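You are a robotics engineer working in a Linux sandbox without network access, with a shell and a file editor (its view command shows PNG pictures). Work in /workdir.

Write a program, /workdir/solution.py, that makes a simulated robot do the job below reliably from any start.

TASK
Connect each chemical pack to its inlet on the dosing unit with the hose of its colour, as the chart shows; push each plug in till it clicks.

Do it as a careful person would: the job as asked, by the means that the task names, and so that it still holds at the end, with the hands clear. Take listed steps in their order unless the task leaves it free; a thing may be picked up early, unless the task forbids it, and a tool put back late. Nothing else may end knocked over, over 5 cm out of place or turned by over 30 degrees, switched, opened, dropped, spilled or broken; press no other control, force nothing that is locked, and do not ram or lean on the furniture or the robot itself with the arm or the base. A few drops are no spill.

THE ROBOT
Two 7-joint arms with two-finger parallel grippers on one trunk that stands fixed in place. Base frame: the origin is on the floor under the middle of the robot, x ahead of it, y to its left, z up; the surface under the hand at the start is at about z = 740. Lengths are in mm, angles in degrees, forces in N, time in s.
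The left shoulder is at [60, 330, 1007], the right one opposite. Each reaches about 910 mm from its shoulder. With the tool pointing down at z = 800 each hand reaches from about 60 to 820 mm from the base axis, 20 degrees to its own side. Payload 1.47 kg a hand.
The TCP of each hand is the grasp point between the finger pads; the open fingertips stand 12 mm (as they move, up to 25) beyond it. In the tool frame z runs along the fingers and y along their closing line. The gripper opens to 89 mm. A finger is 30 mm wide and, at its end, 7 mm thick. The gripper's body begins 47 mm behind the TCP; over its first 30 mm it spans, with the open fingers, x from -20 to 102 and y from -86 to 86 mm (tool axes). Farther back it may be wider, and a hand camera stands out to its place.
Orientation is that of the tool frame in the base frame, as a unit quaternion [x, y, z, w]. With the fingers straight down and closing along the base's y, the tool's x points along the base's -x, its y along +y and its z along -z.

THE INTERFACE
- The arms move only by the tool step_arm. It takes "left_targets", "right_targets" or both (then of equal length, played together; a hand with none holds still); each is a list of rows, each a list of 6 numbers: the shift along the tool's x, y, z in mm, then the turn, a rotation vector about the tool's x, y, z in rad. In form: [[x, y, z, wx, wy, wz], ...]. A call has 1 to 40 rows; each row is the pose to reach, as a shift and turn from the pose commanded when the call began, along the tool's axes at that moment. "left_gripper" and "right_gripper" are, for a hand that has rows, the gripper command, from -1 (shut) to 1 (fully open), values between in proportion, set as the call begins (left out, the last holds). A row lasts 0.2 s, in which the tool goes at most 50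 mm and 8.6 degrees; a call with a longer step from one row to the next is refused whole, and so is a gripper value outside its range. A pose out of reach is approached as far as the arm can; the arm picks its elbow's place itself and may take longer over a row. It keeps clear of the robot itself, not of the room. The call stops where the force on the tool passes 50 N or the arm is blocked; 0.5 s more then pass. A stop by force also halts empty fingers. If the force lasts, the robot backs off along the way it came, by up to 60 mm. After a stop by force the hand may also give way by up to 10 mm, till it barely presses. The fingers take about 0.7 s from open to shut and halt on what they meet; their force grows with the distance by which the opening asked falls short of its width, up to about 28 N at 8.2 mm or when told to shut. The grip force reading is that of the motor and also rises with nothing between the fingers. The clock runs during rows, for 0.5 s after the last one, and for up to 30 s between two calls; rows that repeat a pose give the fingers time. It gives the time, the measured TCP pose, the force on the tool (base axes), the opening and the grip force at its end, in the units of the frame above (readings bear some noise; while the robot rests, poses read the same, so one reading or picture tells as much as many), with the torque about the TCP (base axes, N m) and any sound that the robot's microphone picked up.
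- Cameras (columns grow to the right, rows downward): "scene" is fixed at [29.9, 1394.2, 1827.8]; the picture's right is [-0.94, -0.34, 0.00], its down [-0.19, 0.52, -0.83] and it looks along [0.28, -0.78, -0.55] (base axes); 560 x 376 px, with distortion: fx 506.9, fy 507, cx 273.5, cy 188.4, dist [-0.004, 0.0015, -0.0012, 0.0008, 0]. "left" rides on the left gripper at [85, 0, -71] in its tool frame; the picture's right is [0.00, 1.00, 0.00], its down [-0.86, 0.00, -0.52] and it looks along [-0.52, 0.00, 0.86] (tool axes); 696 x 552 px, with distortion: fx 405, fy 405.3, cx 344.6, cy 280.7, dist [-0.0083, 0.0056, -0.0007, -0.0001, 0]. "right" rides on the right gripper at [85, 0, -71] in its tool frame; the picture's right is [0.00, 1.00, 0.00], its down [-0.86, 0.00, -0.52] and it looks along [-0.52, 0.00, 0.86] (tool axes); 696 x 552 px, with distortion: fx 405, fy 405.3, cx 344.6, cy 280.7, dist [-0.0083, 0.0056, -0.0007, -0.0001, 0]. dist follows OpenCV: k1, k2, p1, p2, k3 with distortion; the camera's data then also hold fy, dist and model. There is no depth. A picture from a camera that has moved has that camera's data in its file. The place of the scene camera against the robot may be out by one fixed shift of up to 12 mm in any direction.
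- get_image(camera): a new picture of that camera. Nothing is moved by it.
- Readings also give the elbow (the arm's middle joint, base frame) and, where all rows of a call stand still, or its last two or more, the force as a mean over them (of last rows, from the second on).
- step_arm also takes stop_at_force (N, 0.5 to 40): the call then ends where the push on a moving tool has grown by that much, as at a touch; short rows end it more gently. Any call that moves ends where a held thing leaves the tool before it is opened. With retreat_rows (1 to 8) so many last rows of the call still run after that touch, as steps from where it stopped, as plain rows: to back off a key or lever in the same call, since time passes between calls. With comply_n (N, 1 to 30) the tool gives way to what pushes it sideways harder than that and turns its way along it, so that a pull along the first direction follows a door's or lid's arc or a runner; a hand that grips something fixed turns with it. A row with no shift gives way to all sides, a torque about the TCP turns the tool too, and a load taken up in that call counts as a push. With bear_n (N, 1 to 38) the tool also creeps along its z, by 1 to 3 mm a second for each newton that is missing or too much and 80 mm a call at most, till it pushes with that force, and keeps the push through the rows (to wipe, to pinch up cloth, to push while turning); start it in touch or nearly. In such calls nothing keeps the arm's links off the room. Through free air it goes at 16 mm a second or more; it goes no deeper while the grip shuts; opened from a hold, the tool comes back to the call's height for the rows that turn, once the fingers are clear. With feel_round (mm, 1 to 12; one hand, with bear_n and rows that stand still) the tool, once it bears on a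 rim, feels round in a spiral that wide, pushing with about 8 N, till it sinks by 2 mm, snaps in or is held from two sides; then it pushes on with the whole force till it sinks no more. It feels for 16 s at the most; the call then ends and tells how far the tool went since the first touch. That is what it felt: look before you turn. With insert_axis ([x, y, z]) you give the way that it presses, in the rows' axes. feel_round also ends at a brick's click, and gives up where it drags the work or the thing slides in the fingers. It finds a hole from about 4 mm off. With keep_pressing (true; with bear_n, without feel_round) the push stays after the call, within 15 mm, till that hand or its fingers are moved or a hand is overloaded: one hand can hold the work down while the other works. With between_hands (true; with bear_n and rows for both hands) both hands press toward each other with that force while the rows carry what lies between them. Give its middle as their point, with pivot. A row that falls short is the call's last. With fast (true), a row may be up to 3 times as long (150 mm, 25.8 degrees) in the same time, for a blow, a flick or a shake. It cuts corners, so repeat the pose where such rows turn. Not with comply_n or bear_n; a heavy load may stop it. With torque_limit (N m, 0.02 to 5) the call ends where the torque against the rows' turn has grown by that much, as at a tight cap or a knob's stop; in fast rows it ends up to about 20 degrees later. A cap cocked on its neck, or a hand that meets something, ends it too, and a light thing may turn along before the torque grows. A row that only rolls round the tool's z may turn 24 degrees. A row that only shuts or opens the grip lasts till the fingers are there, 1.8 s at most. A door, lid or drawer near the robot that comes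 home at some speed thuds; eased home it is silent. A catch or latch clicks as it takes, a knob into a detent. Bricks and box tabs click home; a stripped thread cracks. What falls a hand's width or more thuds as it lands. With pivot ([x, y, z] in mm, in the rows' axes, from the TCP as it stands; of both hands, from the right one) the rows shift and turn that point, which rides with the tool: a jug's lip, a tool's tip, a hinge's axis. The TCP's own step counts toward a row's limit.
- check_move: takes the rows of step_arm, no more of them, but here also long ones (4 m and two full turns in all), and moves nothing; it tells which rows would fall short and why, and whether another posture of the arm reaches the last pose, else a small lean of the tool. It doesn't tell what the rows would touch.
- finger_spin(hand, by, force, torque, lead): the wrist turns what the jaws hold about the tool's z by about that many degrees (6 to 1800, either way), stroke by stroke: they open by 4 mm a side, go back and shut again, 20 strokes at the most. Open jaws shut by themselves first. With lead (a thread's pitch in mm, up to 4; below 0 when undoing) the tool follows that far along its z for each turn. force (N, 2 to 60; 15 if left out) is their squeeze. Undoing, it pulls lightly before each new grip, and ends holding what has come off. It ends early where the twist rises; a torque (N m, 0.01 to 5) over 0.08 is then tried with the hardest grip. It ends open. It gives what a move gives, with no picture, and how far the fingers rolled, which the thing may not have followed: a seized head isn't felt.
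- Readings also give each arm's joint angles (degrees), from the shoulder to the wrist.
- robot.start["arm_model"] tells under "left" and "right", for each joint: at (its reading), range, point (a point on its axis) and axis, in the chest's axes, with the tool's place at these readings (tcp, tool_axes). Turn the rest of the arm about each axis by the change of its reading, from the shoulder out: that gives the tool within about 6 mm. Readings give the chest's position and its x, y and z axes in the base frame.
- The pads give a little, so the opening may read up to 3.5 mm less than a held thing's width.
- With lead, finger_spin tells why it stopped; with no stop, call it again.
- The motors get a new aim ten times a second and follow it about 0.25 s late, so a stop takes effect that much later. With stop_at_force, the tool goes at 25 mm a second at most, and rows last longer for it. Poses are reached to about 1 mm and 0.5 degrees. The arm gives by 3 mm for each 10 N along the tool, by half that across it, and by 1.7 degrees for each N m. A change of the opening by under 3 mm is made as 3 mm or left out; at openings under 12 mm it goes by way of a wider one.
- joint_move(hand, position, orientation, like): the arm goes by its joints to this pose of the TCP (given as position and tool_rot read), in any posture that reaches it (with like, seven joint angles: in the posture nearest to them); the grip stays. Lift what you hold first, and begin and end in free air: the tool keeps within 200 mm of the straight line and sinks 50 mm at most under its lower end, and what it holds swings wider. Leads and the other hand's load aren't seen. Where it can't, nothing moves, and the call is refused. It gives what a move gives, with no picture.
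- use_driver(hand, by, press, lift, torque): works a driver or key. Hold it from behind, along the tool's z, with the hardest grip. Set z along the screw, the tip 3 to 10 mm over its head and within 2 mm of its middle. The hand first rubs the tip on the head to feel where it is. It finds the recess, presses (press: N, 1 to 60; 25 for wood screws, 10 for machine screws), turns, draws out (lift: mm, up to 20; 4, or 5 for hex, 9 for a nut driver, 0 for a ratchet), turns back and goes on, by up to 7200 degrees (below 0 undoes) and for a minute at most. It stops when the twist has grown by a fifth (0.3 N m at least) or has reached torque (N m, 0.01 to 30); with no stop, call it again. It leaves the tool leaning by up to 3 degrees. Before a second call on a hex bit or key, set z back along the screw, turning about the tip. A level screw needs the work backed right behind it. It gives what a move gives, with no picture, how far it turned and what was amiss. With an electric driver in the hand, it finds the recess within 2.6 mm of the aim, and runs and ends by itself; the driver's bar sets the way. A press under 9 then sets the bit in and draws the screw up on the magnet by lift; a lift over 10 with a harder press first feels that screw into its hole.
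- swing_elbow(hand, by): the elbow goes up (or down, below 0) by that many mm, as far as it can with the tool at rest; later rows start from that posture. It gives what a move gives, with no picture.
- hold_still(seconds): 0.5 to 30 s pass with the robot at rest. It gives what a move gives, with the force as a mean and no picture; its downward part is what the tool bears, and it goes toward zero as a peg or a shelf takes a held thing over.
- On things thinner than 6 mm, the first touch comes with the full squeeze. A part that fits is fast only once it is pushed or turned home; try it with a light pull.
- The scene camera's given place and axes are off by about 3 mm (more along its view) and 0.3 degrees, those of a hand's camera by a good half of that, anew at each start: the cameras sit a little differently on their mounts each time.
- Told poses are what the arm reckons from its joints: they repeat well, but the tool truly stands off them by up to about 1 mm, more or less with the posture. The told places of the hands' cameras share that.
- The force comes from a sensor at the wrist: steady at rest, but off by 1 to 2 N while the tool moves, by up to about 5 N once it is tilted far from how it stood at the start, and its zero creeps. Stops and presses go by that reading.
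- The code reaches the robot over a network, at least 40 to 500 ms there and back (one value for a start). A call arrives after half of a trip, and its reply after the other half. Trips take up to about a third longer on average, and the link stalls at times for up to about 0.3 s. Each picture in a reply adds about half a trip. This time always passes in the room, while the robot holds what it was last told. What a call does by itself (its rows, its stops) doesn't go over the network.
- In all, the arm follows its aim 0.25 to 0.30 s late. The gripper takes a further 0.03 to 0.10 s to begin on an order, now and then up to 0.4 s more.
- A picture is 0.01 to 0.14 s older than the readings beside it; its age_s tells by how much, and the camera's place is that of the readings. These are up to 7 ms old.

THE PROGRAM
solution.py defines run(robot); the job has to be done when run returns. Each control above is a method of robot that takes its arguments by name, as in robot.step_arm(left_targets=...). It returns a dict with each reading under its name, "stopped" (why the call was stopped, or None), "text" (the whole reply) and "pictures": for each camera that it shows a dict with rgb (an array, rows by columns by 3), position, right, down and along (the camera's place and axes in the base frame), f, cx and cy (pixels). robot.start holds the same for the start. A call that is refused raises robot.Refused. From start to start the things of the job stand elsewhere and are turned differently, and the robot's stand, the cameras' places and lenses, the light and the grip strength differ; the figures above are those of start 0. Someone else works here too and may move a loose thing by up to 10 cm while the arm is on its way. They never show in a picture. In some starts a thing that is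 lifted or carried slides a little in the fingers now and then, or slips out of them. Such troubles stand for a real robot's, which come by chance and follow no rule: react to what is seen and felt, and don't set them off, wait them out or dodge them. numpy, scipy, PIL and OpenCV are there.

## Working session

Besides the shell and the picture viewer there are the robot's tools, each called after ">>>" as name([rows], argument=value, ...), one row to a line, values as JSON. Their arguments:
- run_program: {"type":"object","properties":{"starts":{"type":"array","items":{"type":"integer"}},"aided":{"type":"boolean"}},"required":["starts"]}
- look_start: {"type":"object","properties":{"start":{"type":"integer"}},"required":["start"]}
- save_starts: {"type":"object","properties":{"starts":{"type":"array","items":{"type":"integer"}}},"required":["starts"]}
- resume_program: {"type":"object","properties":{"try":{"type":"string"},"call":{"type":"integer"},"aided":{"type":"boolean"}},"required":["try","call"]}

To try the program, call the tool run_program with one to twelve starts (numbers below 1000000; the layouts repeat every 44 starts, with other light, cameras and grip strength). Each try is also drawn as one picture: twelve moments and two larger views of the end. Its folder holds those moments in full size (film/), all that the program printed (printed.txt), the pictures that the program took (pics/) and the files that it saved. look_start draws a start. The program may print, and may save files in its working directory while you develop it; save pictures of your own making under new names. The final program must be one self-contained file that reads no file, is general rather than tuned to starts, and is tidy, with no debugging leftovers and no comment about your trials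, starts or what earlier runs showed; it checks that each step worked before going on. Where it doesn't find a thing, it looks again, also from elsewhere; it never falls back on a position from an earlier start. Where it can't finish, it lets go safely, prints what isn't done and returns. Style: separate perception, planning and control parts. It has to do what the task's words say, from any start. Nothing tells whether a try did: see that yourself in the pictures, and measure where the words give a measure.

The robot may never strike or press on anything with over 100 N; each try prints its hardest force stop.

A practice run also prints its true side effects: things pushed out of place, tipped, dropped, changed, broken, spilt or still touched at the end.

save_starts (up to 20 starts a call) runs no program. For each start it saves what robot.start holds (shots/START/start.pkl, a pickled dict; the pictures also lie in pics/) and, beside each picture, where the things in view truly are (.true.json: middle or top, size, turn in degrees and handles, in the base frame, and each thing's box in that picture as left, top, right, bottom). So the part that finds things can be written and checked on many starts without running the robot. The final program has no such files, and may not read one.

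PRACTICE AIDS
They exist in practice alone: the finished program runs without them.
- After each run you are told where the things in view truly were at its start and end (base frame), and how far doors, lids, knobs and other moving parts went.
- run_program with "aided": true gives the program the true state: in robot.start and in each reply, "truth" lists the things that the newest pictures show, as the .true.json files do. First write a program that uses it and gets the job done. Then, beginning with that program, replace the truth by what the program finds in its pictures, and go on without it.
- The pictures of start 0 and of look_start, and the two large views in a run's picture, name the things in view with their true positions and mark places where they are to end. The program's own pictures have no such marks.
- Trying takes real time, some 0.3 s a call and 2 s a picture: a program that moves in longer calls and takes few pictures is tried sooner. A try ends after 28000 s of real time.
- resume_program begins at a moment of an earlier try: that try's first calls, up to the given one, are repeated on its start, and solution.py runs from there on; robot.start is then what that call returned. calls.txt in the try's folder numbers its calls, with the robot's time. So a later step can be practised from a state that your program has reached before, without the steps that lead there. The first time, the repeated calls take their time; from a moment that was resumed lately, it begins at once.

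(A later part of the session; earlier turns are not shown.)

```bash
cd /workdir && ls && wc -l src/* && cat build.sh && diff -u dev/src_v9/e_job.py src/e_job.py; diff -u dev/src_v9/c_planning.py src/c_planning.py
```

```text
__pycache__
build.sh
dev
pics
runs
shots
solution.py
src
start0
   136 src/a_common.py
   614 src/b_perception.py
   716 src/c_planning.py
   140 src/d_control.py
   566 src/e_job.py
  2172 total
#!/bin/bash
# build.sh [final]
cd /workdir; if [ "$1" = final ]; then cat src/*.py > solution.py; else cat src/*.py dev/debug.py > solution.py; fi
python3 -m py_compile solution.py && wc -l solution.py
--- dev/src_v9/e_job.py	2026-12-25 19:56:28.237027815 +0000
+++ src/e_job.py	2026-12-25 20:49:52.936601163 +0000
@@ -46,6 +46,18 @@
         widths = {hand: round(max(self.arms.opening(hand), (openings or {}).get(hand, 0.0))) for hand in goals}
         return routes(starts or self.arms.aims, goals, self.station, widths)
 
+    def routes_through(self, stops):
+        """For each hand, the waypoints from the first of its stops through the others."""
+        paths = {hand: poses[:1] for hand, poses in stops.items()}
+        for starts, goals in itertools.pairwise(dict(zip(stops, poses)) for poses in zip(*stops.values())):
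+            paths = {hand: paths[hand] + leg for hand, leg in self.routes(goals, starts).items()}
+        return paths
+
+    def retrace(self, trails):
+        """Go back along the waypoints by which the hands came; a pull that lets up must not stop them."""
+        gaps = np.sum([[pose.gap(self.arms.pose(hand))[0] for pose in trail] for hand, trail in trails.items()], axis=0)
+        self.arms.travel({hand: trail[max(gaps.argmin() - 1, 0)::-1] for hand, trail in trails.items()}, stop_at_force=2 * SNAG)
+
     def move(self, goals, opening=None, **options):
         """Take hands through the air to their goals."""
         openings = {} if opening is None else dict.fromkeys(goals, opening)
@@ -252,8 +264,14 @@
             raise Trouble(f"there is no room to lay the {end.socket.colour} plug down")
         self.take(grasp)
         down = grasp.tool_for(place.pose)
-        up, raised, over = moving_stops(self.station, grasp, place)
-        self.arms.travel({hand: [up, raised] + self.routes({hand: over}, {hand: raised})[hand] + [down.shifted(20.0 * UP)]}, stop_at_force=SNAG)
+        up, *stops = moving_stops(self.station, grasp, place)
+        path = [up] + self.routes_through({hand: stops})[hand] + [down.shifted(20.0 * UP)]
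+        try:
+            self.arms.travel({hand: path}, stop_at_force=SNAG)
+        except Trouble:
+            if self.arms.holds(hand, grasp.width):
+                self.retrace({hand: path})
+            raise
         self.arms.descend(hand, down)
         self.let_go(hand)
         end.socket.misses = 0
@@ -275,12 +293,9 @@
         stops = {hand: [hold.tool(pose) for pose in carry_stops(self.station, self.arms.aims[hand] @ hold.held, goals[hand],
                                                                 24.0 / len(goals), hold.socket.snags)]
                  for hand, hold in self.holds.items()}
-        paths = {hand: poses[:2] for hand, poses in stops.items()}
-        for k in (2, 3):
-            legs = self.routes({hand: poses[k] for hand, poses in stops.items()}, {hand: poses[k - 1] for hand, poses in stops.items()})
-            paths = {hand: path + legs[hand] for hand, path in paths.items()}
+        paths = self.routes_through({hand: poses[1:] for hand, poses in stops.items()})
         for hand, hold in self.holds.items():
-            hold.trail = paths[hand]
+            hold.trail = paths[hand] = stops[hand][:1] + paths[hand]
         try:
             self.arms.travel(paths, stop_at_force=SNAG)
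         except Trouble:
@@ -367,56 +382,51 @@
             other.trail = None
 
     def connect(self):
-        """Carry the held plugs to their sockets, enter them all, and only then push them home.
-
-        If one slips from its hand the other is still plugged, so that the hose cannot fall off the table.
-        """
+        """Carry the held plugs to their sockets, enter them all, and only then push them home."""
+        holds = list(self.holds.values())
         try:
-            holds = list(self.holds.values())
             self.carry({hold.hand: hold.socket.pose.slid([-70.0, 0.0, 0.0] - TIP) for hold in holds})
             self.move({hold.hand: hold.before(60.0, 10.0) for hold in holds}, stop_at_force=SNAG)
             for step in (self.sight, self.enter, self.press_home):
                 for hold in holds:
                     step(hold)
         except Trouble:
-            kept = [hold for hold in self.holds.values() if self.arms.holds(hold.hand, 2 * BARREL_R)]
-            if len(kept) != 1 or len(self.holds) != 2:
-                for hold in kept:
-                    hold.socket.misses += 1
-                raise
-            self.connect_alone(kept[0])
-
-    def connect_alone(self, hold):
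-        """Go on with one plug after the other was lost."""
-        idle = other_hand(hold.hand)
-        print(f"The {hold.socket.colour} plug slipped from the {idle} hand.")
-        self.let_go(idle)
-        self.rise(idle)
-        self.move({idle: parking(idle)})
-        if hold.socket.state == "empty":
-            if self.arms.pose(hold.hand).gap(hold.before(0.0))[0] < 30.0:
-                self.withdraw(hold)
-            self.sight(hold)
-            self.enter(hold)
-        self.press_home(hold)
+            self.check_holds()
+            for hold in self.holds.values():
+                hold.socket.misses += 1
+            raise
+
+    def lay_out(self, hold):
+        """Lift a loose hose by one plug till it dangles, and draw it along the table, so that no end hangs over the edge."""
+        hand, side = hold.hand, HANDS[hold.hand]
+        rest = self.station.frame @ Pose(np.array([-165.0, side * 470.0, BARREL_R]), axis_frame(side * 85.0))
+        place = self.planner.place(End(hold.socket, None, rest))
+        held = plugging_tool(rest).inverse() @ rest
+        stops = [pose @ held.inverse() for pose in laying_stops(self.station, side, place.pose if place else rest)]
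+        self.make_room(hand, stops[0])
+        tool = self.arms.aims[hand]
+        raised = self.station.backed_off(Pose(np.r_[tool.p[:2], max(tool.p[2], TABLE + 180.0)], tool.R), 18, 10.0)
+        self.arms.travel(self.routes_through({hand: [tool, raised] + stops}), stop_at_force=SNAG)
 
     def bring_back(self):
         """Take the held plugs away from the sockets, to where their hose lies quietly on the table."""
-        for hold in self.holds.values():
+        holds = list(self.holds.values())
+        for hold in holds:
             if self.depth(hold) > -44.0 and self.arms.pose(hold.hand).gap(hold.before(0.0))[0] < 50.0:
                 self.withdraw(hold)
-        if all((self.arms.pose(hand) @ hold.held).gap(hold.origin)[0] < 10.0 for hand, hold in self.holds.items()):
-            return
-        trails = {hand: hold.trail for hand, hold in self.holds.items()}
-        if all(trails.values()):
-            gaps = np.sum([[pose.gap(self.arms.pose(hand))[0] for pose in trail] for hand, trail in trails.items()], axis=0)
-            self.arms.travel({hand: trail[max(gaps.argmin() - 1, 0)::-1] for hand, trail in trails.items()}, stop_at_force=SNAG)
+        away = max((self.arms.pose(hold.hand) @ hold.held).gap(hold.origin)[0] for hold in holds)
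+        if away < 10.0:
             return
-        for hand, hold in self.holds.items():
-            rest = laid_out(self.station, hold.socket)
-            place = self.planner.place(End(hold.socket, None, rest))
-            hold.held = plugging_tool(rest).inverse() @ rest
-            self.carry({hand: place.pose if place else rest})
+        if away > 60.0 and len(holds) < len(self.station.free_sockets(holds[0].socket.colour)):
+            self.lay_out(holds[0])
+        elif all(hold.trail for hold in holds):
+            self.retrace({hold.hand: hold.trail for hold in holds})
+        else:
+            for hold in holds:
+                rest = laid_out(self.station, hold.socket)
+                place = self.planner.place(End(hold.socket, None, rest))
+                hold.held = plugging_tool(rest).inverse() @ rest
+                self.carry({hold.hand: place.pose if place else rest})
 
     # ----------------------------------------------------------------------- checking
 
@@ -434,7 +444,7 @@
                 return out
             bare += is_bare(shot, socket.colour, socket.seat, socket.radius)
         if bare > 1:
-            socket.state = "empty"
+            socket.state, socket.presses = "empty", 0
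         return None
 
     def press_again(self, socket):
@@ -462,7 +472,7 @@
                 middle = np.mean([self.station.y(s) for s in group])
                 self.take_turn(hand, self.station.pose(75.0, middle, 165.0, 8.0, side * 8.0), FULL_OPENING)
                 shot = self.arms.look(hand)
-                doubtful += [s for s in group if s.state == "clicked" and ((out := plug_standoff(shot, s.colour, s.seat)) is None or out > LOOSE)]
+                doubtful += [s for s in group if s.state != "empty" and ((out := plug_standoff(shot, s.colour, s.seat)) is None or out > LOOSE)]
             self.rise(hand)
             for socket in doubtful:
                 if (self.check_socket(socket) or 0.0) > LOOSE:
@@ -485,7 +495,11 @@
         elif grasps:
             for grasp in grasps:
                 self.pick_up(grasp)
-            self.connect()
+            if len(grasps) == len(self.station.free_sockets(grasps[0].end.socket.colour)):
+                self.connect()
+            else:
+                self.lay_out(self.holds[grasps[0].hand])
+                self.lay_down(grasps[0].hand)
         self.planner.barred.clear()
         return bool(grasps)
 
--- dev/src_v9/c_planning.py	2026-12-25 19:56:28.231323240 +0000
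+++ src/c_planning.py	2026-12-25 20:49:52.934378762 +0000
@@ -193,6 +193,15 @@
             Pose(np.r_[goal.p[:2], TABLE + CARRY_HEIGHT], goal.R)]
 
 
+def laying_stops(station, side, place):
+    """The poses of a plug by which its hose is held up till it dangles, and then laid along the table up to a place."""
+    x, y, _ = station.frame.local(place.p)
+    ys = np.interp([0.0, 0.07, 0.25, 0.63], [0.0, 1.0], [-side * 130.0, y])
+    stops = zip(ys, PLUGS_APART + np.array([55.0, 0.0, -35.0, -265.0]), (-25.0, -10.0, 20.0, 70.0), (54.0, 54.0, 45.0, 20.0))
+    return [station.frame @ Pose(np.array([x, y, height]), axis_frame(side * yaw, pitch))
+            for y, height, yaw, pitch in stops] + [place.shifted(45.0 * UP)]
+
+
 def overview(station, again=0):
     """The poses from which the hands see the whole table; others each time that they are asked for again."""
     back, side = ((130.0, 230.0), (150.0, 340.0), (100.0, 160.0))[again % 3]
@@ -685,7 +694,7 @@
         """One grasp that moves an end, or else the grasps that connect a hose; none if there are none.
 
         Tidying comes first, as connected hoses would make it harder. A hose that hangs over the
-        table's edge and is hard to pull in is first plugged by its other end, so that it cannot fall.
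+        table's edge and is hard to pull in is taken by its other plug alone, to be laid out anew.
         """
         self.layout = layout = Layout(self.station, scene)
         grasps = {end: self.grasp_for(end) for ends in layout.hoses for end in ends}
```

```bash
cd /workdir && cat dev/drop.py; cat dev/debug.py; cat dev/resume.sh; cat dev/tl.sh
```

```text
# ---- drop test (dev only): one hand opens in the middle of some carries
_rng = None; _carries = [0]
_travel = Arms.travel; _carry = Job.carry; _armed = [None]
def _carry2(self, goals):
    global _rng
    if _rng is None:
        _rng = np.random.default_rng(int(abs(self.station.frame.p.sum()) * 1000) + globals().get("DROP_SEED", 0))
        _STATE["drops"] = set(_rng.choice(4, 2, replace=False).tolist())
    if len(goals) == 2:
        if _carries[0] in _STATE["drops"]:
            _armed[0] = (["left", "right"][_rng.integers(2)], _rng.uniform(0.05, 1.0))
        _carries[0] += 1
    return _carry(self, goals)
Job.carry = _carry2
def _travel2(self, paths, openings=None, **options):
    if not _armed[0]: return _travel(self, paths, openings, **options)
    (hand, share), _armed[0] = _armed[0], None
    k = max(int(share * len(paths[hand])), 1)
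    _travel(self, {h: p[:k] for h, p in paths.items()}, openings, **options)
    _log("DROP", hand, share, self.pose(hand)); print("test drop", hand, "%.2f" % share)
    self.grip(hand, 40.0); self.grip(hand, 0.0)
    raise Trouble("a move through the air was stopped")
Arms.travel = _travel2


# ---- development hooks (not in the final program)
import pickle as _pk, time as _time, traceback as _tb, os as _os
MOST_STEPS = 45
_LOG = open("log.txt", "w"); _T0 = _time.time(); _STATE = {"n": 0}
def _fmt(v):
    if isinstance(v, Pose): return "P(%s|%s)" % (" ".join("%.1f" % x for x in v.p), " ".join("%.1f" % x for x in (tool_angles(v.R) if v.R[2, 2] < 0 else Rotation.from_matrix(v.R).as_euler("ZYX", degrees=True))))
    if isinstance(v, Plug): return "Plug(%s %s q%.2f)" % (v.colour, _fmt(v.pose), v.quality)
    if isinstance(v, Grasp): return "Grasp(%s %s %s %s c%.1f b%.0f)" % (v.kind, v.end.socket.colour, v.hand, _fmt(v.tool), v.cost, v.beyond)
    if isinstance(v, Hold): return "Hold(%s %s %s)" % (v.hand, _fmt(v.socket), _fmt(v.held))
    if isinstance(v, End): return "%s" % v.socket.colour[0]
    if isinstance(v, Socket): return "%s-%s@%s:%s" % (v.colour, v.kind, _fmt(v.pose.p), v.state)
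    if isinstance(v, Scene): return "Scene(%s)" % " ".join("%s:%.0f,%.0f/%.0f" % (p.colour[0], p.pose.p[0], p.pose.p[1], heading(p.pose.R[:, 0])) for p in v.plugs)
    if isinstance(v, np.ndarray): return "[" + " ".join("%.1f" % x for x in v.ravel()[:8]) + "]"
    if isinstance(v, float): return "%.2f" % v
    if isinstance(v, (list, tuple)): return "(" + ", ".join(_fmt(x) for x in v[:9]) + ")"
    if isinstance(v, dict): return "{" + ", ".join("%s:%s" % (k, _fmt(x)) for k, x in v.items()) + "}"
    if isinstance(v, (Job, Arms, Shot, Station, Planner)): return ""
    return str(v)
def _log(*a):
    _LOG.write("#%d %s\n" % (_STATE["n"], " ".join(_fmt(x) for x in a))); _LOG.flush()
def _wrap(owner, name, args=True, result=True):
    f = owner[name] if isinstance(owner, dict) else getattr(owner, name)
    def g(*a, **k):
        if args: _log(">", name, [x for x in a if not isinstance(x, (Job, Arms, Scene, Shot, Station, Planner))])
        r = f(*a, **k)
        if result: _log("<", name, r)
        return r
    if isinstance(owner, dict): owner[name] = g
    else: setattr(owner, name, g)
for _n in ("look_over", "inspect_plug", "inspect_hose", "check_socket", "find_packs"): _wrap(Job, _n, args=False)
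_wrap(Planner, "next_grasps", args=False)
_cg = costs_of_going_first
def costs_of_going_first(layout):
    r = _cg(layout); _log("order", " ".join("%s%.0f" % (e[0].socket.colour[0], c) for e, c in zip(layout.hoses, r))); return r
_ti = Tangle.__init__
def _ti2(self, *a):
    _ti(self, *a); _log("tangle", " ".join("%s/%s@%.0f" % (c.top[0], c.under[0], c.y) for c in self.crossings))
Tangle.__init__ = _ti2
_rl = Job.relocate
_pl = Planner.place
def _pl2(self, end, grasp=None):
    r = _pl(self, end, grasp)
    _log("   . place", end.socket.colour, end.socket.kind, grasp and grasp.kind, grasp and self.price(grasp), r and (r.pose, float(r.cost), float(r.lift), r.unties)); return r
Planner.place = _pl2
_ps = plug_standoff
def plug_standoff(shot, colour, seat):
    r = _ps(shot, colour, seat); _log("standoff", shot.tag, colour, r); return r
for _n in ("connect", "lay_out", "retrace", "press_again", "check_all", "unwind", "enter", "press_home", "withdraw", "bring_back", "make_safe"): _wrap(Job, _n, result=False)
_wrap(Arms, "descend", args=False)
for _n in ("read_chart", "camera_error"): _wrap(globals(), _n, args=False)
_push = Job.push
def _push2(self, hold, depth, most):
    r = _push(self, hold, depth, most); _log("< push", hold.socket.state, "depth", self.depth(hold), "F", self.arms.force(hold.hand) - hold.free); return r
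Job.push = _push2
_fit = fit_plug
def fit_plug(shots, colour, guess, spread, **k):
    r = _fit(shots, colour, guess, spread, **k)
    if spread is not ROUGHLY_FLAT:
        _log("fit", "table", [s.tag for s in shots], r, "delta", guess.inverse() @ r.pose)
    return r
_hp = held_plug
def held_plug(shot, colour, guess):
    r = _hp(shot, colour, guess); _log("held", shot.tag, colour, None if r is None else guess.inverse() @ r); return r
_fs = find_socket
def find_socket(shot, face, radius, search):
    r = _fs(shot, face, radius, search)
    if search > 8: _log("hole", shot.tag, None if r is None else r - face.p)
    return r
_init = Shot.__init__
def _shot_init(self, picture, error=None):
    _init(self, picture, error); self.tag = picture.get("tag", -1)
Shot.__init__ = _shot_init
_tinit = Trouble.__init__
def _trouble(self, *a):
    _tinit(self, *a); _log("TROUBLE", *a)
Trouble.__init__ = _trouble
Moved.__init__ = lambda self: _log("MOVED")
_call = Arms.call
def _traced(self, control, **a):
    r = _call(self, control, **a); _STATE["n"] += 1
    if control == "get_image":
        p = r["pictures"][a["camera"]]; p["tag"] = _STATE["n"]
        cv2.imwrite("p%03d.png" % _STATE["n"], p["rgb"][..., ::-1])
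    else:
        for h in HANDS:
            if h + "_targets" in a or a.get("hand") == h:
                _log("   .", h[0], len(a.get(h + "_targets", [])), self.pose(h), "F", self.force(h), "o%.1f" % self.opening(h), "J", " ".join("%.0f" % j for j in self.joints(h)), "t%.0f/%.0f" % (r["t"], _time.time() - _T0), r["stopped"] or "", r.get("heard") or "")
        if r.get("heard") and r["heard"] != "snap": _log("HEARD", r["heard"])
    with open("replies.pkl", "ab") as f:
        _pk.dump((control, a, {k: ({c: {q: w for q, w in p.items() if q != "rgb"} for c, p in v.items()} if k == "pictures" else v) for k, v in r.items()}), f)
    return r
Arms.call = _traced
def _dump(job):
    P = lambda p: None if p is None else (p.p.tolist(), p.R.tolist())
    return dict(frame=P(job.station.frame), sockets=[(s.colour, s.kind, P(s.pose), s.state) for s in job.station.sockets],
                errors={h: P(e) for h, e in job.arms.camera_errors.items()}, postures={h: j.tolist() for h, j in job.postures.items()})
_next = Job.next_step
def _next2(self, again):
    open("states.txt", "a").write("%d %r\n" % (_STATE["n"], _dump(self)))
    return _next(self, again)
Job.next_step = _next2
_survey = Job.survey
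def _survey2(self):
    d = globals().get("RESUME")
    if not d: return _survey(self)
    P = lambda p: Pose(np.array(p[0]), np.array(p[1]))
    self.station = Station(P(d["frame"]), [Socket(c, k, P(p), st) for c, k, p, st in d["sockets"]]); self.planner = Planner(self.station)
    self.arms.camera_errors = {h: P(e) for h, e in d["errors"].items()}; self.postures = {h: np.array(j) for h, j in d["postures"].items()}
Job.survey = _survey2
_run = run
def run(robot):
    _pk.dump(robot.start, open("start.pkl", "wb"))
    try: _run(robot)
    except Exception:
        _log(_tb.format_exc()); print(_tb.format_exc()[-700:])
    _log("END"); print("calls", _STATE["n"], "real %.0f s" % (_time.time() - _T0))
#!/bin/bash
# resume.sh RUN n : build with the state saved at call n
cd /workdir; ./build.sh >/dev/null
l=$(grep "^$2 " runs/$1/states.txt | tail -1); [ -z "$l" ] && { cut -d' ' -f1 runs/$1/states.txt | xargs; exit; }
echo "RESUME = ${l#* }" >> solution.py; echo -e "$3" >> solution.py; grep -E "^ *$2\b" runs/$1/calls.txt | cut -c1-100
#!/bin/bash
awk -v a=${2:-0} -v b=${3:-99999} '{n=substr($1,2)+0; if(n>=a&&n<=b) print}' /workdir/runs/$1/log.txt | grep -v "^#[0-9]*    \. [lr] \|fit table\|held \|hole \|descend\|standoff\|place \|order \|tangle\|< push\|> enter\|> press_home\|inspect_plug\|make_safe\|camera_error\|find_packs\|read_chart\|unwind" | sed 's/Grasp//g; s/\.[0-9]\([ |)]\)/\1/g; s/< look_over Scene//; s/< next_grasps//' | cut -c1-${4:-150}
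```

```bash
cd /workdir && cat src/e_job.py
```

```text
# ======================================================================================
# The job
# ======================================================================================

MOST_STEPS = 60
SNAG = 7.0          # the pull at which a carried hose is taken to be caught on something
LOOSE = 5.0         # a plug that stands out so far has come out of its catch


@dataclass
class Hold:
    """A plug in a hand: its socket, its pose in the tool frame, and where it was picked up."""
    hand: str
    socket: Socket
    held: Pose
    origin: Pose
    free: np.ndarray = None     # the force reading just before its tip touched
    trail: list = None          # the tool poses by which it was carried, while it can go back that way

    def tool(self, plug_pose):
        return plug_pose @ self.held.inverse()

    def before(self, back, drop=0.0):
        """The tool pose that has the tip so far before the socket's mouth and below it."""
        return self.tool(self.socket.pose.slid([-back, 0.0, -drop] - TIP))


def between_pads(held):
    """A plug's pose in the tool frame, as the flat pads have to hold it."""
    along = unit(held.R[:, 0] * [1, 0, 1])
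    return Pose(held.p * [1, 0, 1], np.column_stack([along, [0, 1, 0], np.cross(along, [0, 1, 0])]))


class Job:
    def __init__(self, robot):
        self.arms = Arms(robot)
        self.postures = {hand: self.arms.joints(hand) for hand in HANDS}
        self.station = self.planner = None
        self.holds = {}

    # ----------------------------------------------------------------------- moving about

    def routes(self, goals, starts=None, openings=None):
        widths = {hand: round(max(self.arms.opening(hand), (openings or {}).get(hand, 0.0))) for hand in goals}
        return routes(starts or self.arms.aims, goals, self.station, widths)

    def routes_through(self, stops):
        """For each hand, the waypoints from the first of its stops through the others."""
        paths = {hand: poses[:1] for hand, poses in stops.items()}
        for starts, goals in itertools.pairwise(dict(zip(stops, poses)) for poses in zip(*stops.values())):
            paths = {hand: paths[hand] + leg for hand, leg in self.routes(goals, starts).items()}
        return paths

    def retrace(self, trails):
        """Go back along the waypoints by which the hands came; a pull that lets up must not stop them."""
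        gaps = np.sum([[pose.gap(self.arms.pose(hand))[0] for pose in trail] for hand, trail in trails.items()], axis=0)
        self.arms.travel({hand: trail[max(gaps.argmin() - 1, 0)::-1] for hand, trail in trails.items()}, stop_at_force=2 * SNAG)

    def move(self, goals, opening=None, **options):
        """Take hands through the air to their goals."""
        openings = {} if opening is None else dict.fromkeys(goals, opening)
        self.arms.travel(self.routes(goals, openings=openings), openings, **options)

    def make_room(self, hand, goal):
        """Take the other hand out of this one's way to a pose."""
        idle = other_hand(hand)
        if idle not in self.holds and HANDS[hand] * (goal.p - self.arms.pose(idle).p)[1] < 400.0:
            self.rise(idle)
            if self.arms.pose(idle).gap(parking(idle))[0] > 20.0:
                self.move({idle: parking(idle)})

    def take_turn(self, hand, goal, opening=None):
        self.make_room(hand, goal)
        self.move({hand: goal}, opening)

    def rise(self, *hands):
        """Go up over everything on the table."""
        goals = {hand: Pose(np.r_[tool.p[:2], TABLE + 290.0], tool.R)
                 for hand, tool in self.arms.aims.items() if hand in hands and tool.p[2] < TABLE + 260.0}
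        if self.station:
            goals = {hand: self.station.backed_off(goal, FULL_OPENING, 30.0) for hand, goal in goals.items()}
        if goals:
            self.arms.play(self.routes(goals))

    def unwind(self, hand):
        """Bring an arm back into the posture that it began in, if it finds a way there."""
        home = Pose(np.array([350.0, 230.0 * HANDS[hand], 1120.0]), tool_axes(0.0, 0.0))
        for approach in (self.make_room, self.take_turn):
            with suppress(Trouble):
                self.rise(hand)
                approach(hand, home)
            with suppress(Trouble):
                return self.arms.repose(hand, home, self.postures[hand])

    # ----------------------------------------------------------------------- the survey

    def find_packs(self):
        """Find the packs' sockets, and on the way how each hand's camera sits."""
        pictures = {hand: [self.arms.now["pictures"][hand]] for hand in HANDS}
        tools = {hand: self.arms.pose(hand) for hand in HANDS}
        views = [(330, 150, 1000, 24), (340, 290, 980, 24), (300, 220, 1060, 15), (330, 370, 1000, 28), (380, 130, 1040, 12)]
        for count, (x, y, z, tilt) in enumerate(views, 1):
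            self.move({hand: Pose(np.array([x, side * y, z], float), tool_axes(side * max(y - 250, 0) / 4, tilt))
                       for hand, side in HANDS.items()}, FULL_OPENING)
            for hand in HANDS:
                pictures[hand].append(self.arms.picture(hand))
            if count < 2:
                continue
            for hand in HANDS:
                self.arms.camera_errors[hand] = camera_error([Shot(p) for p in pictures[hand]], tools[hand])
            packs = locate_packs([Shot(p, self.arms.camera_errors[hand]) for hand in HANDS for p in pictures[hand][1:]])
            if len(packs) == len(COLOURS) and (all(self.arms.camera_errors.values()) or count == len(views)):
                return packs
        raise Trouble("the packs were not all found")

    def survey(self):
        """Find all sockets, and from the chart the inlet of each colour."""
        packs = self.find_packs()
        frame = station_frame(packs.values())
        self.station = Station(frame, [Socket(colour, "pack", Pose(p, frame.R)) for colour, p in packs.items()])
        out = np.abs(frame.local(list(packs.values()))[:, 1]).mean()
        shots = []
        for side_step in (30.0, -80.0):
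            self.move({hand: self.station.pose(110.0, side * (out + side_step), 105.0, 30.0, side * 10.0) for hand, side in HANDS.items()})
            shots += [self.arms.look(hand) for hand in HANDS]
        for colour, point in packs.items():
            near = [shot for shot in shots if abs(frame.local(shot.camera.p)[1] - frame.local(point)[1]) < 200.0]
            found = locate_socket(near, Pose(point, frame.R), PACK_DISC_R)
            packs[colour] = point if found is None else found
        frame = station_frame(packs.values())
        self.station = Station(frame, [Socket(colour, "pack", Pose(p, frame.R)) for colour, p in packs.items()])
        shots = []
        for attempt, (back, side, height) in enumerate(((115.0, 50.0, 100.0), (150.0, 30.0, 115.0), (90.0, 70.0, 95.0))):
            for sign in (1.0, -1.0):
                self.take_turn("left", self.station.pose(back, sign * side, height, 32.0))
                shots.append(self.arms.look("left"))
            self.rise("left")
            self.take_turn("left", self.station.pose(120.0 - 20.0 * attempt, 15.0 * attempt, 380.0 - 15.0 * attempt, 52.0))
            chart = chart_numbers(self.arms.look("left"), frame)
            inlets = [Pose(p, frame.R) for p in locate_inlets(shots, frame, packs)]
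            match = read_chart(chart, [inlet_number(shots, inlet) for inlet in inlets])
            if match:
                self.station.sockets += [Socket(colour, "inlet", inlets[index]) for colour, index in match.items()]
                self.planner = Planner(self.station)
                return
        raise Trouble("the chart could not be matched to the inlets")

    # ----------------------------------------------------------------------- looking at the table

    def loose_plugs(self, shot, middle, reach=400.0):
        """The plugs that a picture shows on the table round a point."""
        seats = [s for s in self.station.sockets if s.state != "empty"]

        def seated(plug):
            return any(np.linalg.norm(shot.project(s.seat.p) - shot.project(plug.pose.p)) * shot.pixel_size(s.seat.p) < 16.0
                       for s in seats if s.colour == plug.colour)

        def lies(plug):
            return self.station.back(plug.pose.p) < TABLE_DEPTH + (9.0 if plug.quality > 0.85 else -2.0)

        colours = [colour for colour in COLOURS if self.station.free_sockets(colour)]
        plugs = find_plugs(shot, *table_span(self.station.frame, middle, reach, reach), colours)
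        return [plug for plug in plugs if lies(plug) and not seated(plug)]

    def look_over(self, again):
        """See the whole table from above."""
        self.rise(*HANDS)
        for hand in HANDS:
            if np.abs(self.arms.joints(hand) - self.postures[hand])[[0, 2]].max() > 45.0:
                self.unwind(hand)
        self.move(overview(self.station, again), FULL_OPENING)
        shots, plugs = [self.arms.look(hand) for hand in HANDS], []
        for plug in distinct([plug for shot in shots for plug in self.loose_plugs(shot, shot.camera.p)]):
            if sum(p.colour == plug.colour for p in plugs) < len(self.station.free_sockets(plug.colour)):
                plugs.append(plug)
        return Scene(plugs, shots)

    def look_down(self, grasp, height, aside):
        """A picture from over what a grasp is to take, and so far aside from the station.

        The plugs of other hoses that it does not show are taken to lie where they were last seen.
        """
        over = Pose(grasp.thing.p + height * UP, tool_axes(tool_angles(grasp.tool.R)[0], -12.0)).slid([-25.0, 0.0, 0.0])
        self.take_turn(grasp.hand, self.station.backed_off(over.shifted(-aside * self.station.frame.R[:, 0]), 30, 15.0), grasp.opening)
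        shot = self.arms.look(grasp.hand)
        plugs = self.loose_plugs(shot, grasp.thing.p, 140.0)
        hidden = [plug for plug in self.planner.layout.scene.plugs if plug.colour != grasp.end.socket.colour
                  and not any(p.colour == plug.colour and p.pose.gap(plug.pose)[0] < 25.0 for p in plugs)]
        return Scene(plugs + hidden, [shot])

    def inspect_plug(self, grasp):
        """Look at a plug from close by, in two views; return the grasp that suits it as it lies now."""
        hand, end, colour = grasp.hand, grasp.end, grasp.end.socket.colour
        options = plugging_grasps if grasp.kind == "plug" else shifting_grasps
        for height, aside in ((125.0, 30.0), (150.0, 55.0)):
            scene = self.look_down(grasp, height, aside)
            plug = min((p for p in scene.plugs if p.colour == colour), key=lambda p: p.pose.gap(grasp.thing)[0], default=None)
            if plug is None:
                continue
            if plug.pose.gap(grasp.thing)[0] > 25.0:
                raise Moved()
            end.plug = plug
            grasp = self.planner.best(g for g in options(self.station, scene, end) if g.hand == hand) or grasp
            self.move({hand: grasp.hover})
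            scene.shots.append(self.arms.look(hand))
            fitted = lying_plug(scene.shots, plug)
            if fitted.quality > 0.5:
                plug.pose = fitted.pose
                grasp = self.planner.best(g for g in options(self.station, scene, end) if g.hand == hand)
                if grasp is None:
                    end.socket.misses += 1
                    raise Trouble(f"the {colour} plug is hemmed in")
                return grasp
        raise Trouble(f"the {colour} plug was not made out")

    def inspect_hose(self, grasp):
        """Look at a hose from close by; return the grasp that suits it as it lies now."""
        colour, along = grasp.end.socket.colour, grasp.thing.R[:, 0]
        scene = self.look_down(grasp, 110.0, 0.0)
        stretches = hose_stretches(scene.shots[0], *table_span(self.station.frame, grasp.thing.p, 70.0, 70.0), colour)
        stretches = [(leading(s, along), grasp.beyond - grasp.thing.local(s.p)[0]) for s in stretches if s.gap(grasp.thing)[0] < 40.0]
        found = self.planner.best(g for g in dragging_grasps(self.station, scene, grasp.end, stretches) if g.hand == grasp.hand)
        if found is None:
            self.planner.barred.append(grasp.thing)
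            raise Trouble(f"the {colour} hose cannot be pinched there")
        return found

    # ----------------------------------------------------------------------- taking hold and letting go

    def take(self, grasp):
        """Come down round a plug or a hose and shut the fingers on it."""
        hand = grasp.hand
        self.move({hand: grasp.hover}, grasp.opening)
        short = self.arms.descend(hand, grasp.tool)
        if short > 2.5:
            raise Trouble("the fingers came down on something")
        if short > 0.0:
            self.arms.nudge(hand, 0.7 * UP)
        self.arms.grip(hand, 0.0)
        if not self.arms.holds(hand, grasp.width):
            raise Trouble(f"the fingers shut to {self.arms.opening(hand):.1f} mm, not on {grasp.width:.0f}")

    def let_go(self, hand):
        self.arms.grip(hand, 28.0)
        self.arms.play({hand: [self.arms.aims[hand].slid([0.0, 0.0, -HOVER])]}, step=12.0)
        self.holds.pop(hand, None)

    def lay_down(self, hand):
        """Set whatever a hand holds on the table under it, and draw back."""
        tool = self.arms.aims[hand]
        if self.arms.asked[hand] == 0.0 and self.arms.opening(hand) > 3.0 and lowest_point(tool, 18) > 4.0:
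            self.arms.descend(hand, tool.shifted((2.0 - lowest_point(tool, 18)) * UP))
        if self.arms.asked[hand] == 0.0 or lowest_point(self.arms.aims[hand], 18) < 50.0:
            self.let_go(hand)

    def relocate(self, grasp):
        """Move an end of a hose to where its plug can be taken for plugging."""
        grasp = self.inspect_hose(grasp) if grasp.kind == "drag" else self.inspect_plug(grasp)
        hand, end = grasp.hand, grasp.end
        place = self.planner.place(end, grasp)
        if place is None:
            raise Trouble(f"there is no room to lay the {end.socket.colour} plug down")
        self.take(grasp)
        down = grasp.tool_for(place.pose)
        up, *stops = moving_stops(self.station, grasp, place)
        path = [up] + self.routes_through({hand: stops})[hand] + [down.shifted(20.0 * UP)]
        try:
            self.arms.travel({hand: path}, stop_at_force=SNAG)
        except Trouble:
            if self.arms.holds(hand, grasp.width):
                self.retrace({hand: path})
            raise
        self.arms.descend(hand, down)
        self.let_go(hand)
        end.socket.misses = 0

    # ----------------------------------------------------------------------- connecting a hose

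    def pick_up(self, grasp):
        try:
            grasp = self.inspect_plug(grasp)
            self.take(grasp)
        except Trouble:
            grasp.end.socket.misses += 1
            raise
        held = between_pads(self.arms.pose(grasp.hand).inverse() @ grasp.thing)
        self.holds[grasp.hand] = Hold(grasp.hand, grasp.end.socket, held, grasp.thing)

    def carry(self, goals):
        """Take the held plugs over these poses, with a little slack in their hose."""
        stops = {hand: [hold.tool(pose) for pose in carry_stops(self.station, self.arms.aims[hand] @ hold.held, goals[hand],
                                                                24.0 / len(goals), hold.socket.snags)]
                 for hand, hold in self.holds.items()}
        paths = self.routes_through({hand: poses[1:] for hand, poses in stops.items()})
        for hand, hold in self.holds.items():
            hold.trail = paths[hand] = stops[hand][:1] + paths[hand]
        try:
            self.arms.travel(paths, stop_at_force=SNAG)
        except Trouble:
            self.check_holds()
            for hold in self.holds.values():
                hold.socket.snags += 1
            raise

    def check_holds(self):
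        for hold in self.holds.values():
            if hold.socket.state == "empty" and not self.arms.holds(hold.hand, 2 * BARREL_R):
                raise Trouble(f"the {hold.socket.colour} plug slipped from the {hold.hand} hand")

    def sight(self, hold):
        """From in front of a socket, see how the plug sits in the fingers and where the hole is."""
        hand, socket = hold.hand, hold.socket
        for back, drop, search in ((60.0, 10.0, 9.0), (80.0, 14.0, 16.0), (48.0, 15.0, 16.0)):
            self.move({hand: hold.before(back, drop)}, stop_at_force=SNAG)
            self.check_holds()
            shot, tool = self.arms.look(hand), self.arms.pose(hand)
            plug, hole = held_plug(shot, socket.colour, tool @ hold.held), find_socket(shot, socket.pose, socket.radius, search)
            if plug is not None and hole is not None:
                socket.pose, hold.held = Pose(hole, socket.pose.R), between_pads(tool.inverse() @ plug)
                if self.station.clearance(hold.before(-SPIGOT), 18) < -4.0 or tool_angles(hold.before(0.0).R)[1] > PLUGGING_TILT + 12.0:
                    raise Trouble(f"the {socket.colour} plug has slid too far in the fingers")
                return
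        raise Trouble(f"the {socket.colour} plug and its {socket.kind} were not made out together")

    def depth(self, hold):
        """How far the tip of a held plug is in its socket."""
        return float(hold.socket.pose.local((self.arms.pose(hold.hand) @ hold.held).apply(TIP))[0])

    def push(self, hold, depth, most):
        """Push a held plug so deep into its socket, with at most this force; return whether it got there or clicked."""
        if hold.socket.state != "clicked" and self.arms.push(
                hold.hand, hold.before(-depth), hold.socket.pose.R, hold.held.apply(TIP), hold.free, most):
            hold.socket.state = "clicked"
        return hold.socket.state == "clicked" or self.depth(hold) > depth - 0.5

    def withdraw(self, hold):
        """Draw a held plug out of its socket and back from it."""
        if hold.free is not None:
            self.arms.unload(hold.hand, hold.socket.pose.R, hold.free)
        hold.socket.state = "empty"
        self.arms.travel({hold.hand: [self.arms.aims[hold.hand].shifted(-(self.depth(hold) + 45.0) * hold.socket.pose.R[:, 0])]},
                         step=4.0, stop_at_force=25.0)

    def enter(self, hold):
        """Put the tip of a held plug so far into its socket that it stays there; if it meets the rim, try a little aside."""
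        hand, socket = hold.hand, hold.socket
        for attempt, (aside, up) in enumerate(((0.0, 0.3), (0.0, 1.6), (0.0, -1.0), (1.4, 0.3), (-1.4, 0.3))):
            if attempt:
                self.withdraw(hold)
                self.sight(hold)
            far, near, inside = (hold.before(back).shifted(socket.pose.R @ [0.0, aside, up]) for back in (15.0, 3.0, -7.0))
            self.arms.travel({hand: [far, near]}, stop_at_force=SNAG)
            self.check_holds()
            hold.free = self.arms.force(hand)
            self.arms.play({hand: [inside]}, step=1.5, stop_at_force=6.0)
            if self.push(hold, 7.0, 14.0):
                socket.state = "entered" if socket.state == "empty" else socket.state
                return
        raise Trouble(f"the {socket.colour} plug did not go into its {socket.kind}")

    def press_home(self, hold):
        """Push a plug that has entered its socket till it clicks, and let go of it.

        One that sticks is entered anew; where the fingers would meet the station first, it is left for a fresh hold.
        """
        hand, socket = hold.hand, hold.socket
        others = Station(self.station.frame, [s if s is not socket else Socket(s.colour, s.kind, s.pose) for s in self.station.sockets])
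        for attempt in range(3):
            if socket.state == "clicked" or not self.arms.holds(hand, 2 * BARREL_R):
                break
            if attempt:
                self.withdraw(hold)
                self.sight(hold)
                self.enter(hold)
            if self.push(hold, SPIGOT + min(others.clearance(hold.before(-SPIGOT), 18), 3.0), 27.0):
                break
        self.arms.unload(hand, socket.pose.R, hold.free)
        self.let_go(hand)
        for other in self.holds.values():
            other.trail = None

    def connect(self):
        """Carry the held plugs to their sockets, enter them all, and only then push them home."""
        holds = list(self.holds.values())
        try:
            self.carry({hold.hand: hold.socket.pose.slid([-70.0, 0.0, 0.0] - TIP) for hold in holds})
            self.move({hold.hand: hold.before(60.0, 10.0) for hold in holds}, stop_at_force=SNAG)
            for step in (self.sight, self.enter, self.press_home):
                for hold in holds:
                    step(hold)
        except Trouble:
            self.check_holds()
            for hold in self.holds.values():
                hold.socket.misses += 1
            raise

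    def lay_out(self, hold):
        """Lift a loose hose by one plug till it dangles, and draw it along the table, so that no end hangs over the edge."""
        hand, side = hold.hand, HANDS[hold.hand]
        rest = self.station.frame @ Pose(np.array([-165.0, side * 470.0, BARREL_R]), axis_frame(side * 85.0))
        place = self.planner.place(End(hold.socket, None, rest))
        held = plugging_tool(rest).inverse() @ rest
        stops = [pose @ held.inverse() for pose in laying_stops(self.station, side, place.pose if place else rest)]
        self.make_room(hand, stops[0])
        tool = self.arms.aims[hand]
        raised = self.station.backed_off(Pose(np.r_[tool.p[:2], max(tool.p[2], TABLE + 180.0)], tool.R), 18, 10.0)
        self.arms.travel(self.routes_through({hand: [tool, raised] + stops}), stop_at_force=SNAG)

    def bring_back(self):
        """Take the held plugs away from the sockets, to where their hose lies quietly on the table."""
        holds = list(self.holds.values())
        for hold in holds:
            if self.depth(hold) > -44.0 and self.arms.pose(hold.hand).gap(hold.before(0.0))[0] < 50.0:
                self.withdraw(hold)
        away = max((self.arms.pose(hold.hand) @ hold.held).gap(hold.origin)[0] for hold in holds)
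        if away < 10.0:
            return
        if away > 60.0 and len(holds) < len(self.station.free_sockets(holds[0].socket.colour)):
            self.lay_out(holds[0])
        elif all(hold.trail for hold in holds):
            self.retrace({hold.hand: hold.trail for hold in holds})
        else:
            for hold in holds:
                rest = laid_out(self.station, hold.socket)
                place = self.planner.place(End(hold.socket, None, rest))
                hold.held = plugging_tool(rest).inverse() @ rest
                self.carry({hold.hand: place.pose if place else rest})

    # ----------------------------------------------------------------------- checking

    def check_socket(self, socket):
        """How far the plug in a socket stands out, seen from close by; None if it does not show.

        A socket is noted as empty only where it was in plain view.
        """
        hand, bare = self.station.hand_for(socket), 0
        for aside, up in ((0.0, 70.0), (25.0, 60.0), (-25.0, 45.0)):
            self.take_turn(hand, self.station.backed_off(plugging_tool(socket.seat).shifted([0.0, aside, up]), 28, 15.0), 28.0)
            shot = self.arms.look(hand)
            out = plug_standoff(shot, socket.colour, socket.seat)
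            if out is not None:
                return out
            bare += is_bare(shot, socket.colour, socket.seat, socket.radius)
        if bare > 1:
            socket.state, socket.presses = "empty", 0
        return None

    def press_again(self, socket):
        """Take a fresh hold of a plug that is in its socket but has not clicked, and push."""
        hand, out = self.station.hand_for(socket), self.check_socket(socket)
        if socket.state == "empty":
            return
        out = LOOSE if out is None else out
        tool = plugging_tool(socket.seat.slid([-max(out, 0.0) - 2.0, 0.0, 0.0]))
        self.move({hand: tool.slid([0.0, 0.0, -HOVER])})
        if self.arms.descend(hand, tool) > 2.5:
            raise Trouble("the fingers came down on something")
        free = self.arms.force(hand)
        self.arms.grip(hand, 0.0)
        self.holds[hand] = Hold(hand, socket, tool.inverse() @ socket.seat.slid([-out, 0.0, 0.0]), socket.seat, free)
        self.press_home(self.holds[hand])

    def check_all(self):
        """Look along the station and note every plug that has come out again."""
        self.arms.popped = False
        for hand, side in HANDS.items():
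            own, doubtful = [s for s in self.station.sockets if side * self.station.y(s) > 0], []
            for kind in ("pack", "inlet"):
                group = [s for s in own if s.kind == kind]
                middle = np.mean([self.station.y(s) for s in group])
                self.take_turn(hand, self.station.pose(75.0, middle, 165.0, 8.0, side * 8.0), FULL_OPENING)
                shot = self.arms.look(hand)
                doubtful += [s for s in group if s.state != "empty" and ((out := plug_standoff(shot, s.colour, s.seat)) is None or out > LOOSE)]
            self.rise(hand)
            for socket in doubtful:
                if (self.check_socket(socket) or 0.0) > LOOSE:
                    socket.state = "entered"
                self.rise(*HANDS)

    # ----------------------------------------------------------------------- the whole job

    def next_step(self, again):
        """Do one step towards the end; False if none was found."""
        for socket in self.station.sockets:
            if socket.state == "entered" and socket.presses < 3:
                socket.presses += 1
                self.press_again(socket)
                return True
        grasps = self.planner.next_grasps(self.look_over(again))
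        if grasps and grasps[0].kind != "plug":
            self.planner.moves += grasps
            self.relocate(grasps[0])
        elif grasps:
            for grasp in grasps:
                self.pick_up(grasp)
            if len(grasps) == len(self.station.free_sockets(grasps[0].end.socket.colour)):
                self.connect()
            else:
                self.lay_out(self.holds[grasps[0].hand])
                self.lay_down(grasps[0].hand)
        self.planner.barred.clear()
        return bool(grasps)

    def make_safe(self):
        """Lay down what the hands hold, and take them clear of everything."""
        for hand, hold in list(self.holds.items()):
            if hold.socket.state == "clicked" or not self.arms.holds(hand, 2 * BARREL_R):
                with suppress(Trouble):
                    self.let_go(hand)
        with suppress(Trouble):
            self.rise(*(hand for hand in HANDS if self.holds and hand not in self.holds))
            if self.holds:
                self.bring_back()
        for hand in HANDS:
            with suppress(Trouble):
                self.lay_down(hand)
        self.holds.clear()
        with suppress(Trouble):
            self.rise(*HANDS)

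    def stand_back(self):
        self.make_safe()
        if self.station:
            with suppress(Trouble):
                self.move(overview(self.station), FULL_OPENING)

    def done(self):
        return self.planner is not None and all(socket.state == "clicked" for socket in self.station.sockets)

    def work(self):
        self.survey()
        idle = 0
        for _ in range(MOST_STEPS):
            try:
                if self.done() or self.arms.popped or idle == 2:
                    self.check_all()
                    if self.done():
                        return
                idle = 0 if self.next_step(idle) else idle + 1
                if idle > 3:
                    return
            except Moved:
                self.make_safe()
            except (Trouble, ValueError) as trouble:      # the latter from a fit to a picture that makes no sense
                print("Trying anew:", trouble)
                self.make_safe()
                if isinstance(trouble, FellShort):
                    for hand in HANDS:
                        self.unwind(hand)


def run(robot):
    job = Job(robot)
    try:
        job.work()
    except (Trouble, ValueError) as trouble:
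        print("Stopped:", trouble)
    job.stand_back()
    if job.done():
        print("All four hoses are connected; all eight plugs clicked.")
    elif job.planner is None:
        print("Not done: no hose is connected.")
    else:
        print("Not done:", ", ".join(f"the {s.colour} hose at its {s.kind}" for s in job.station.sockets if s.state != "clicked"))
```

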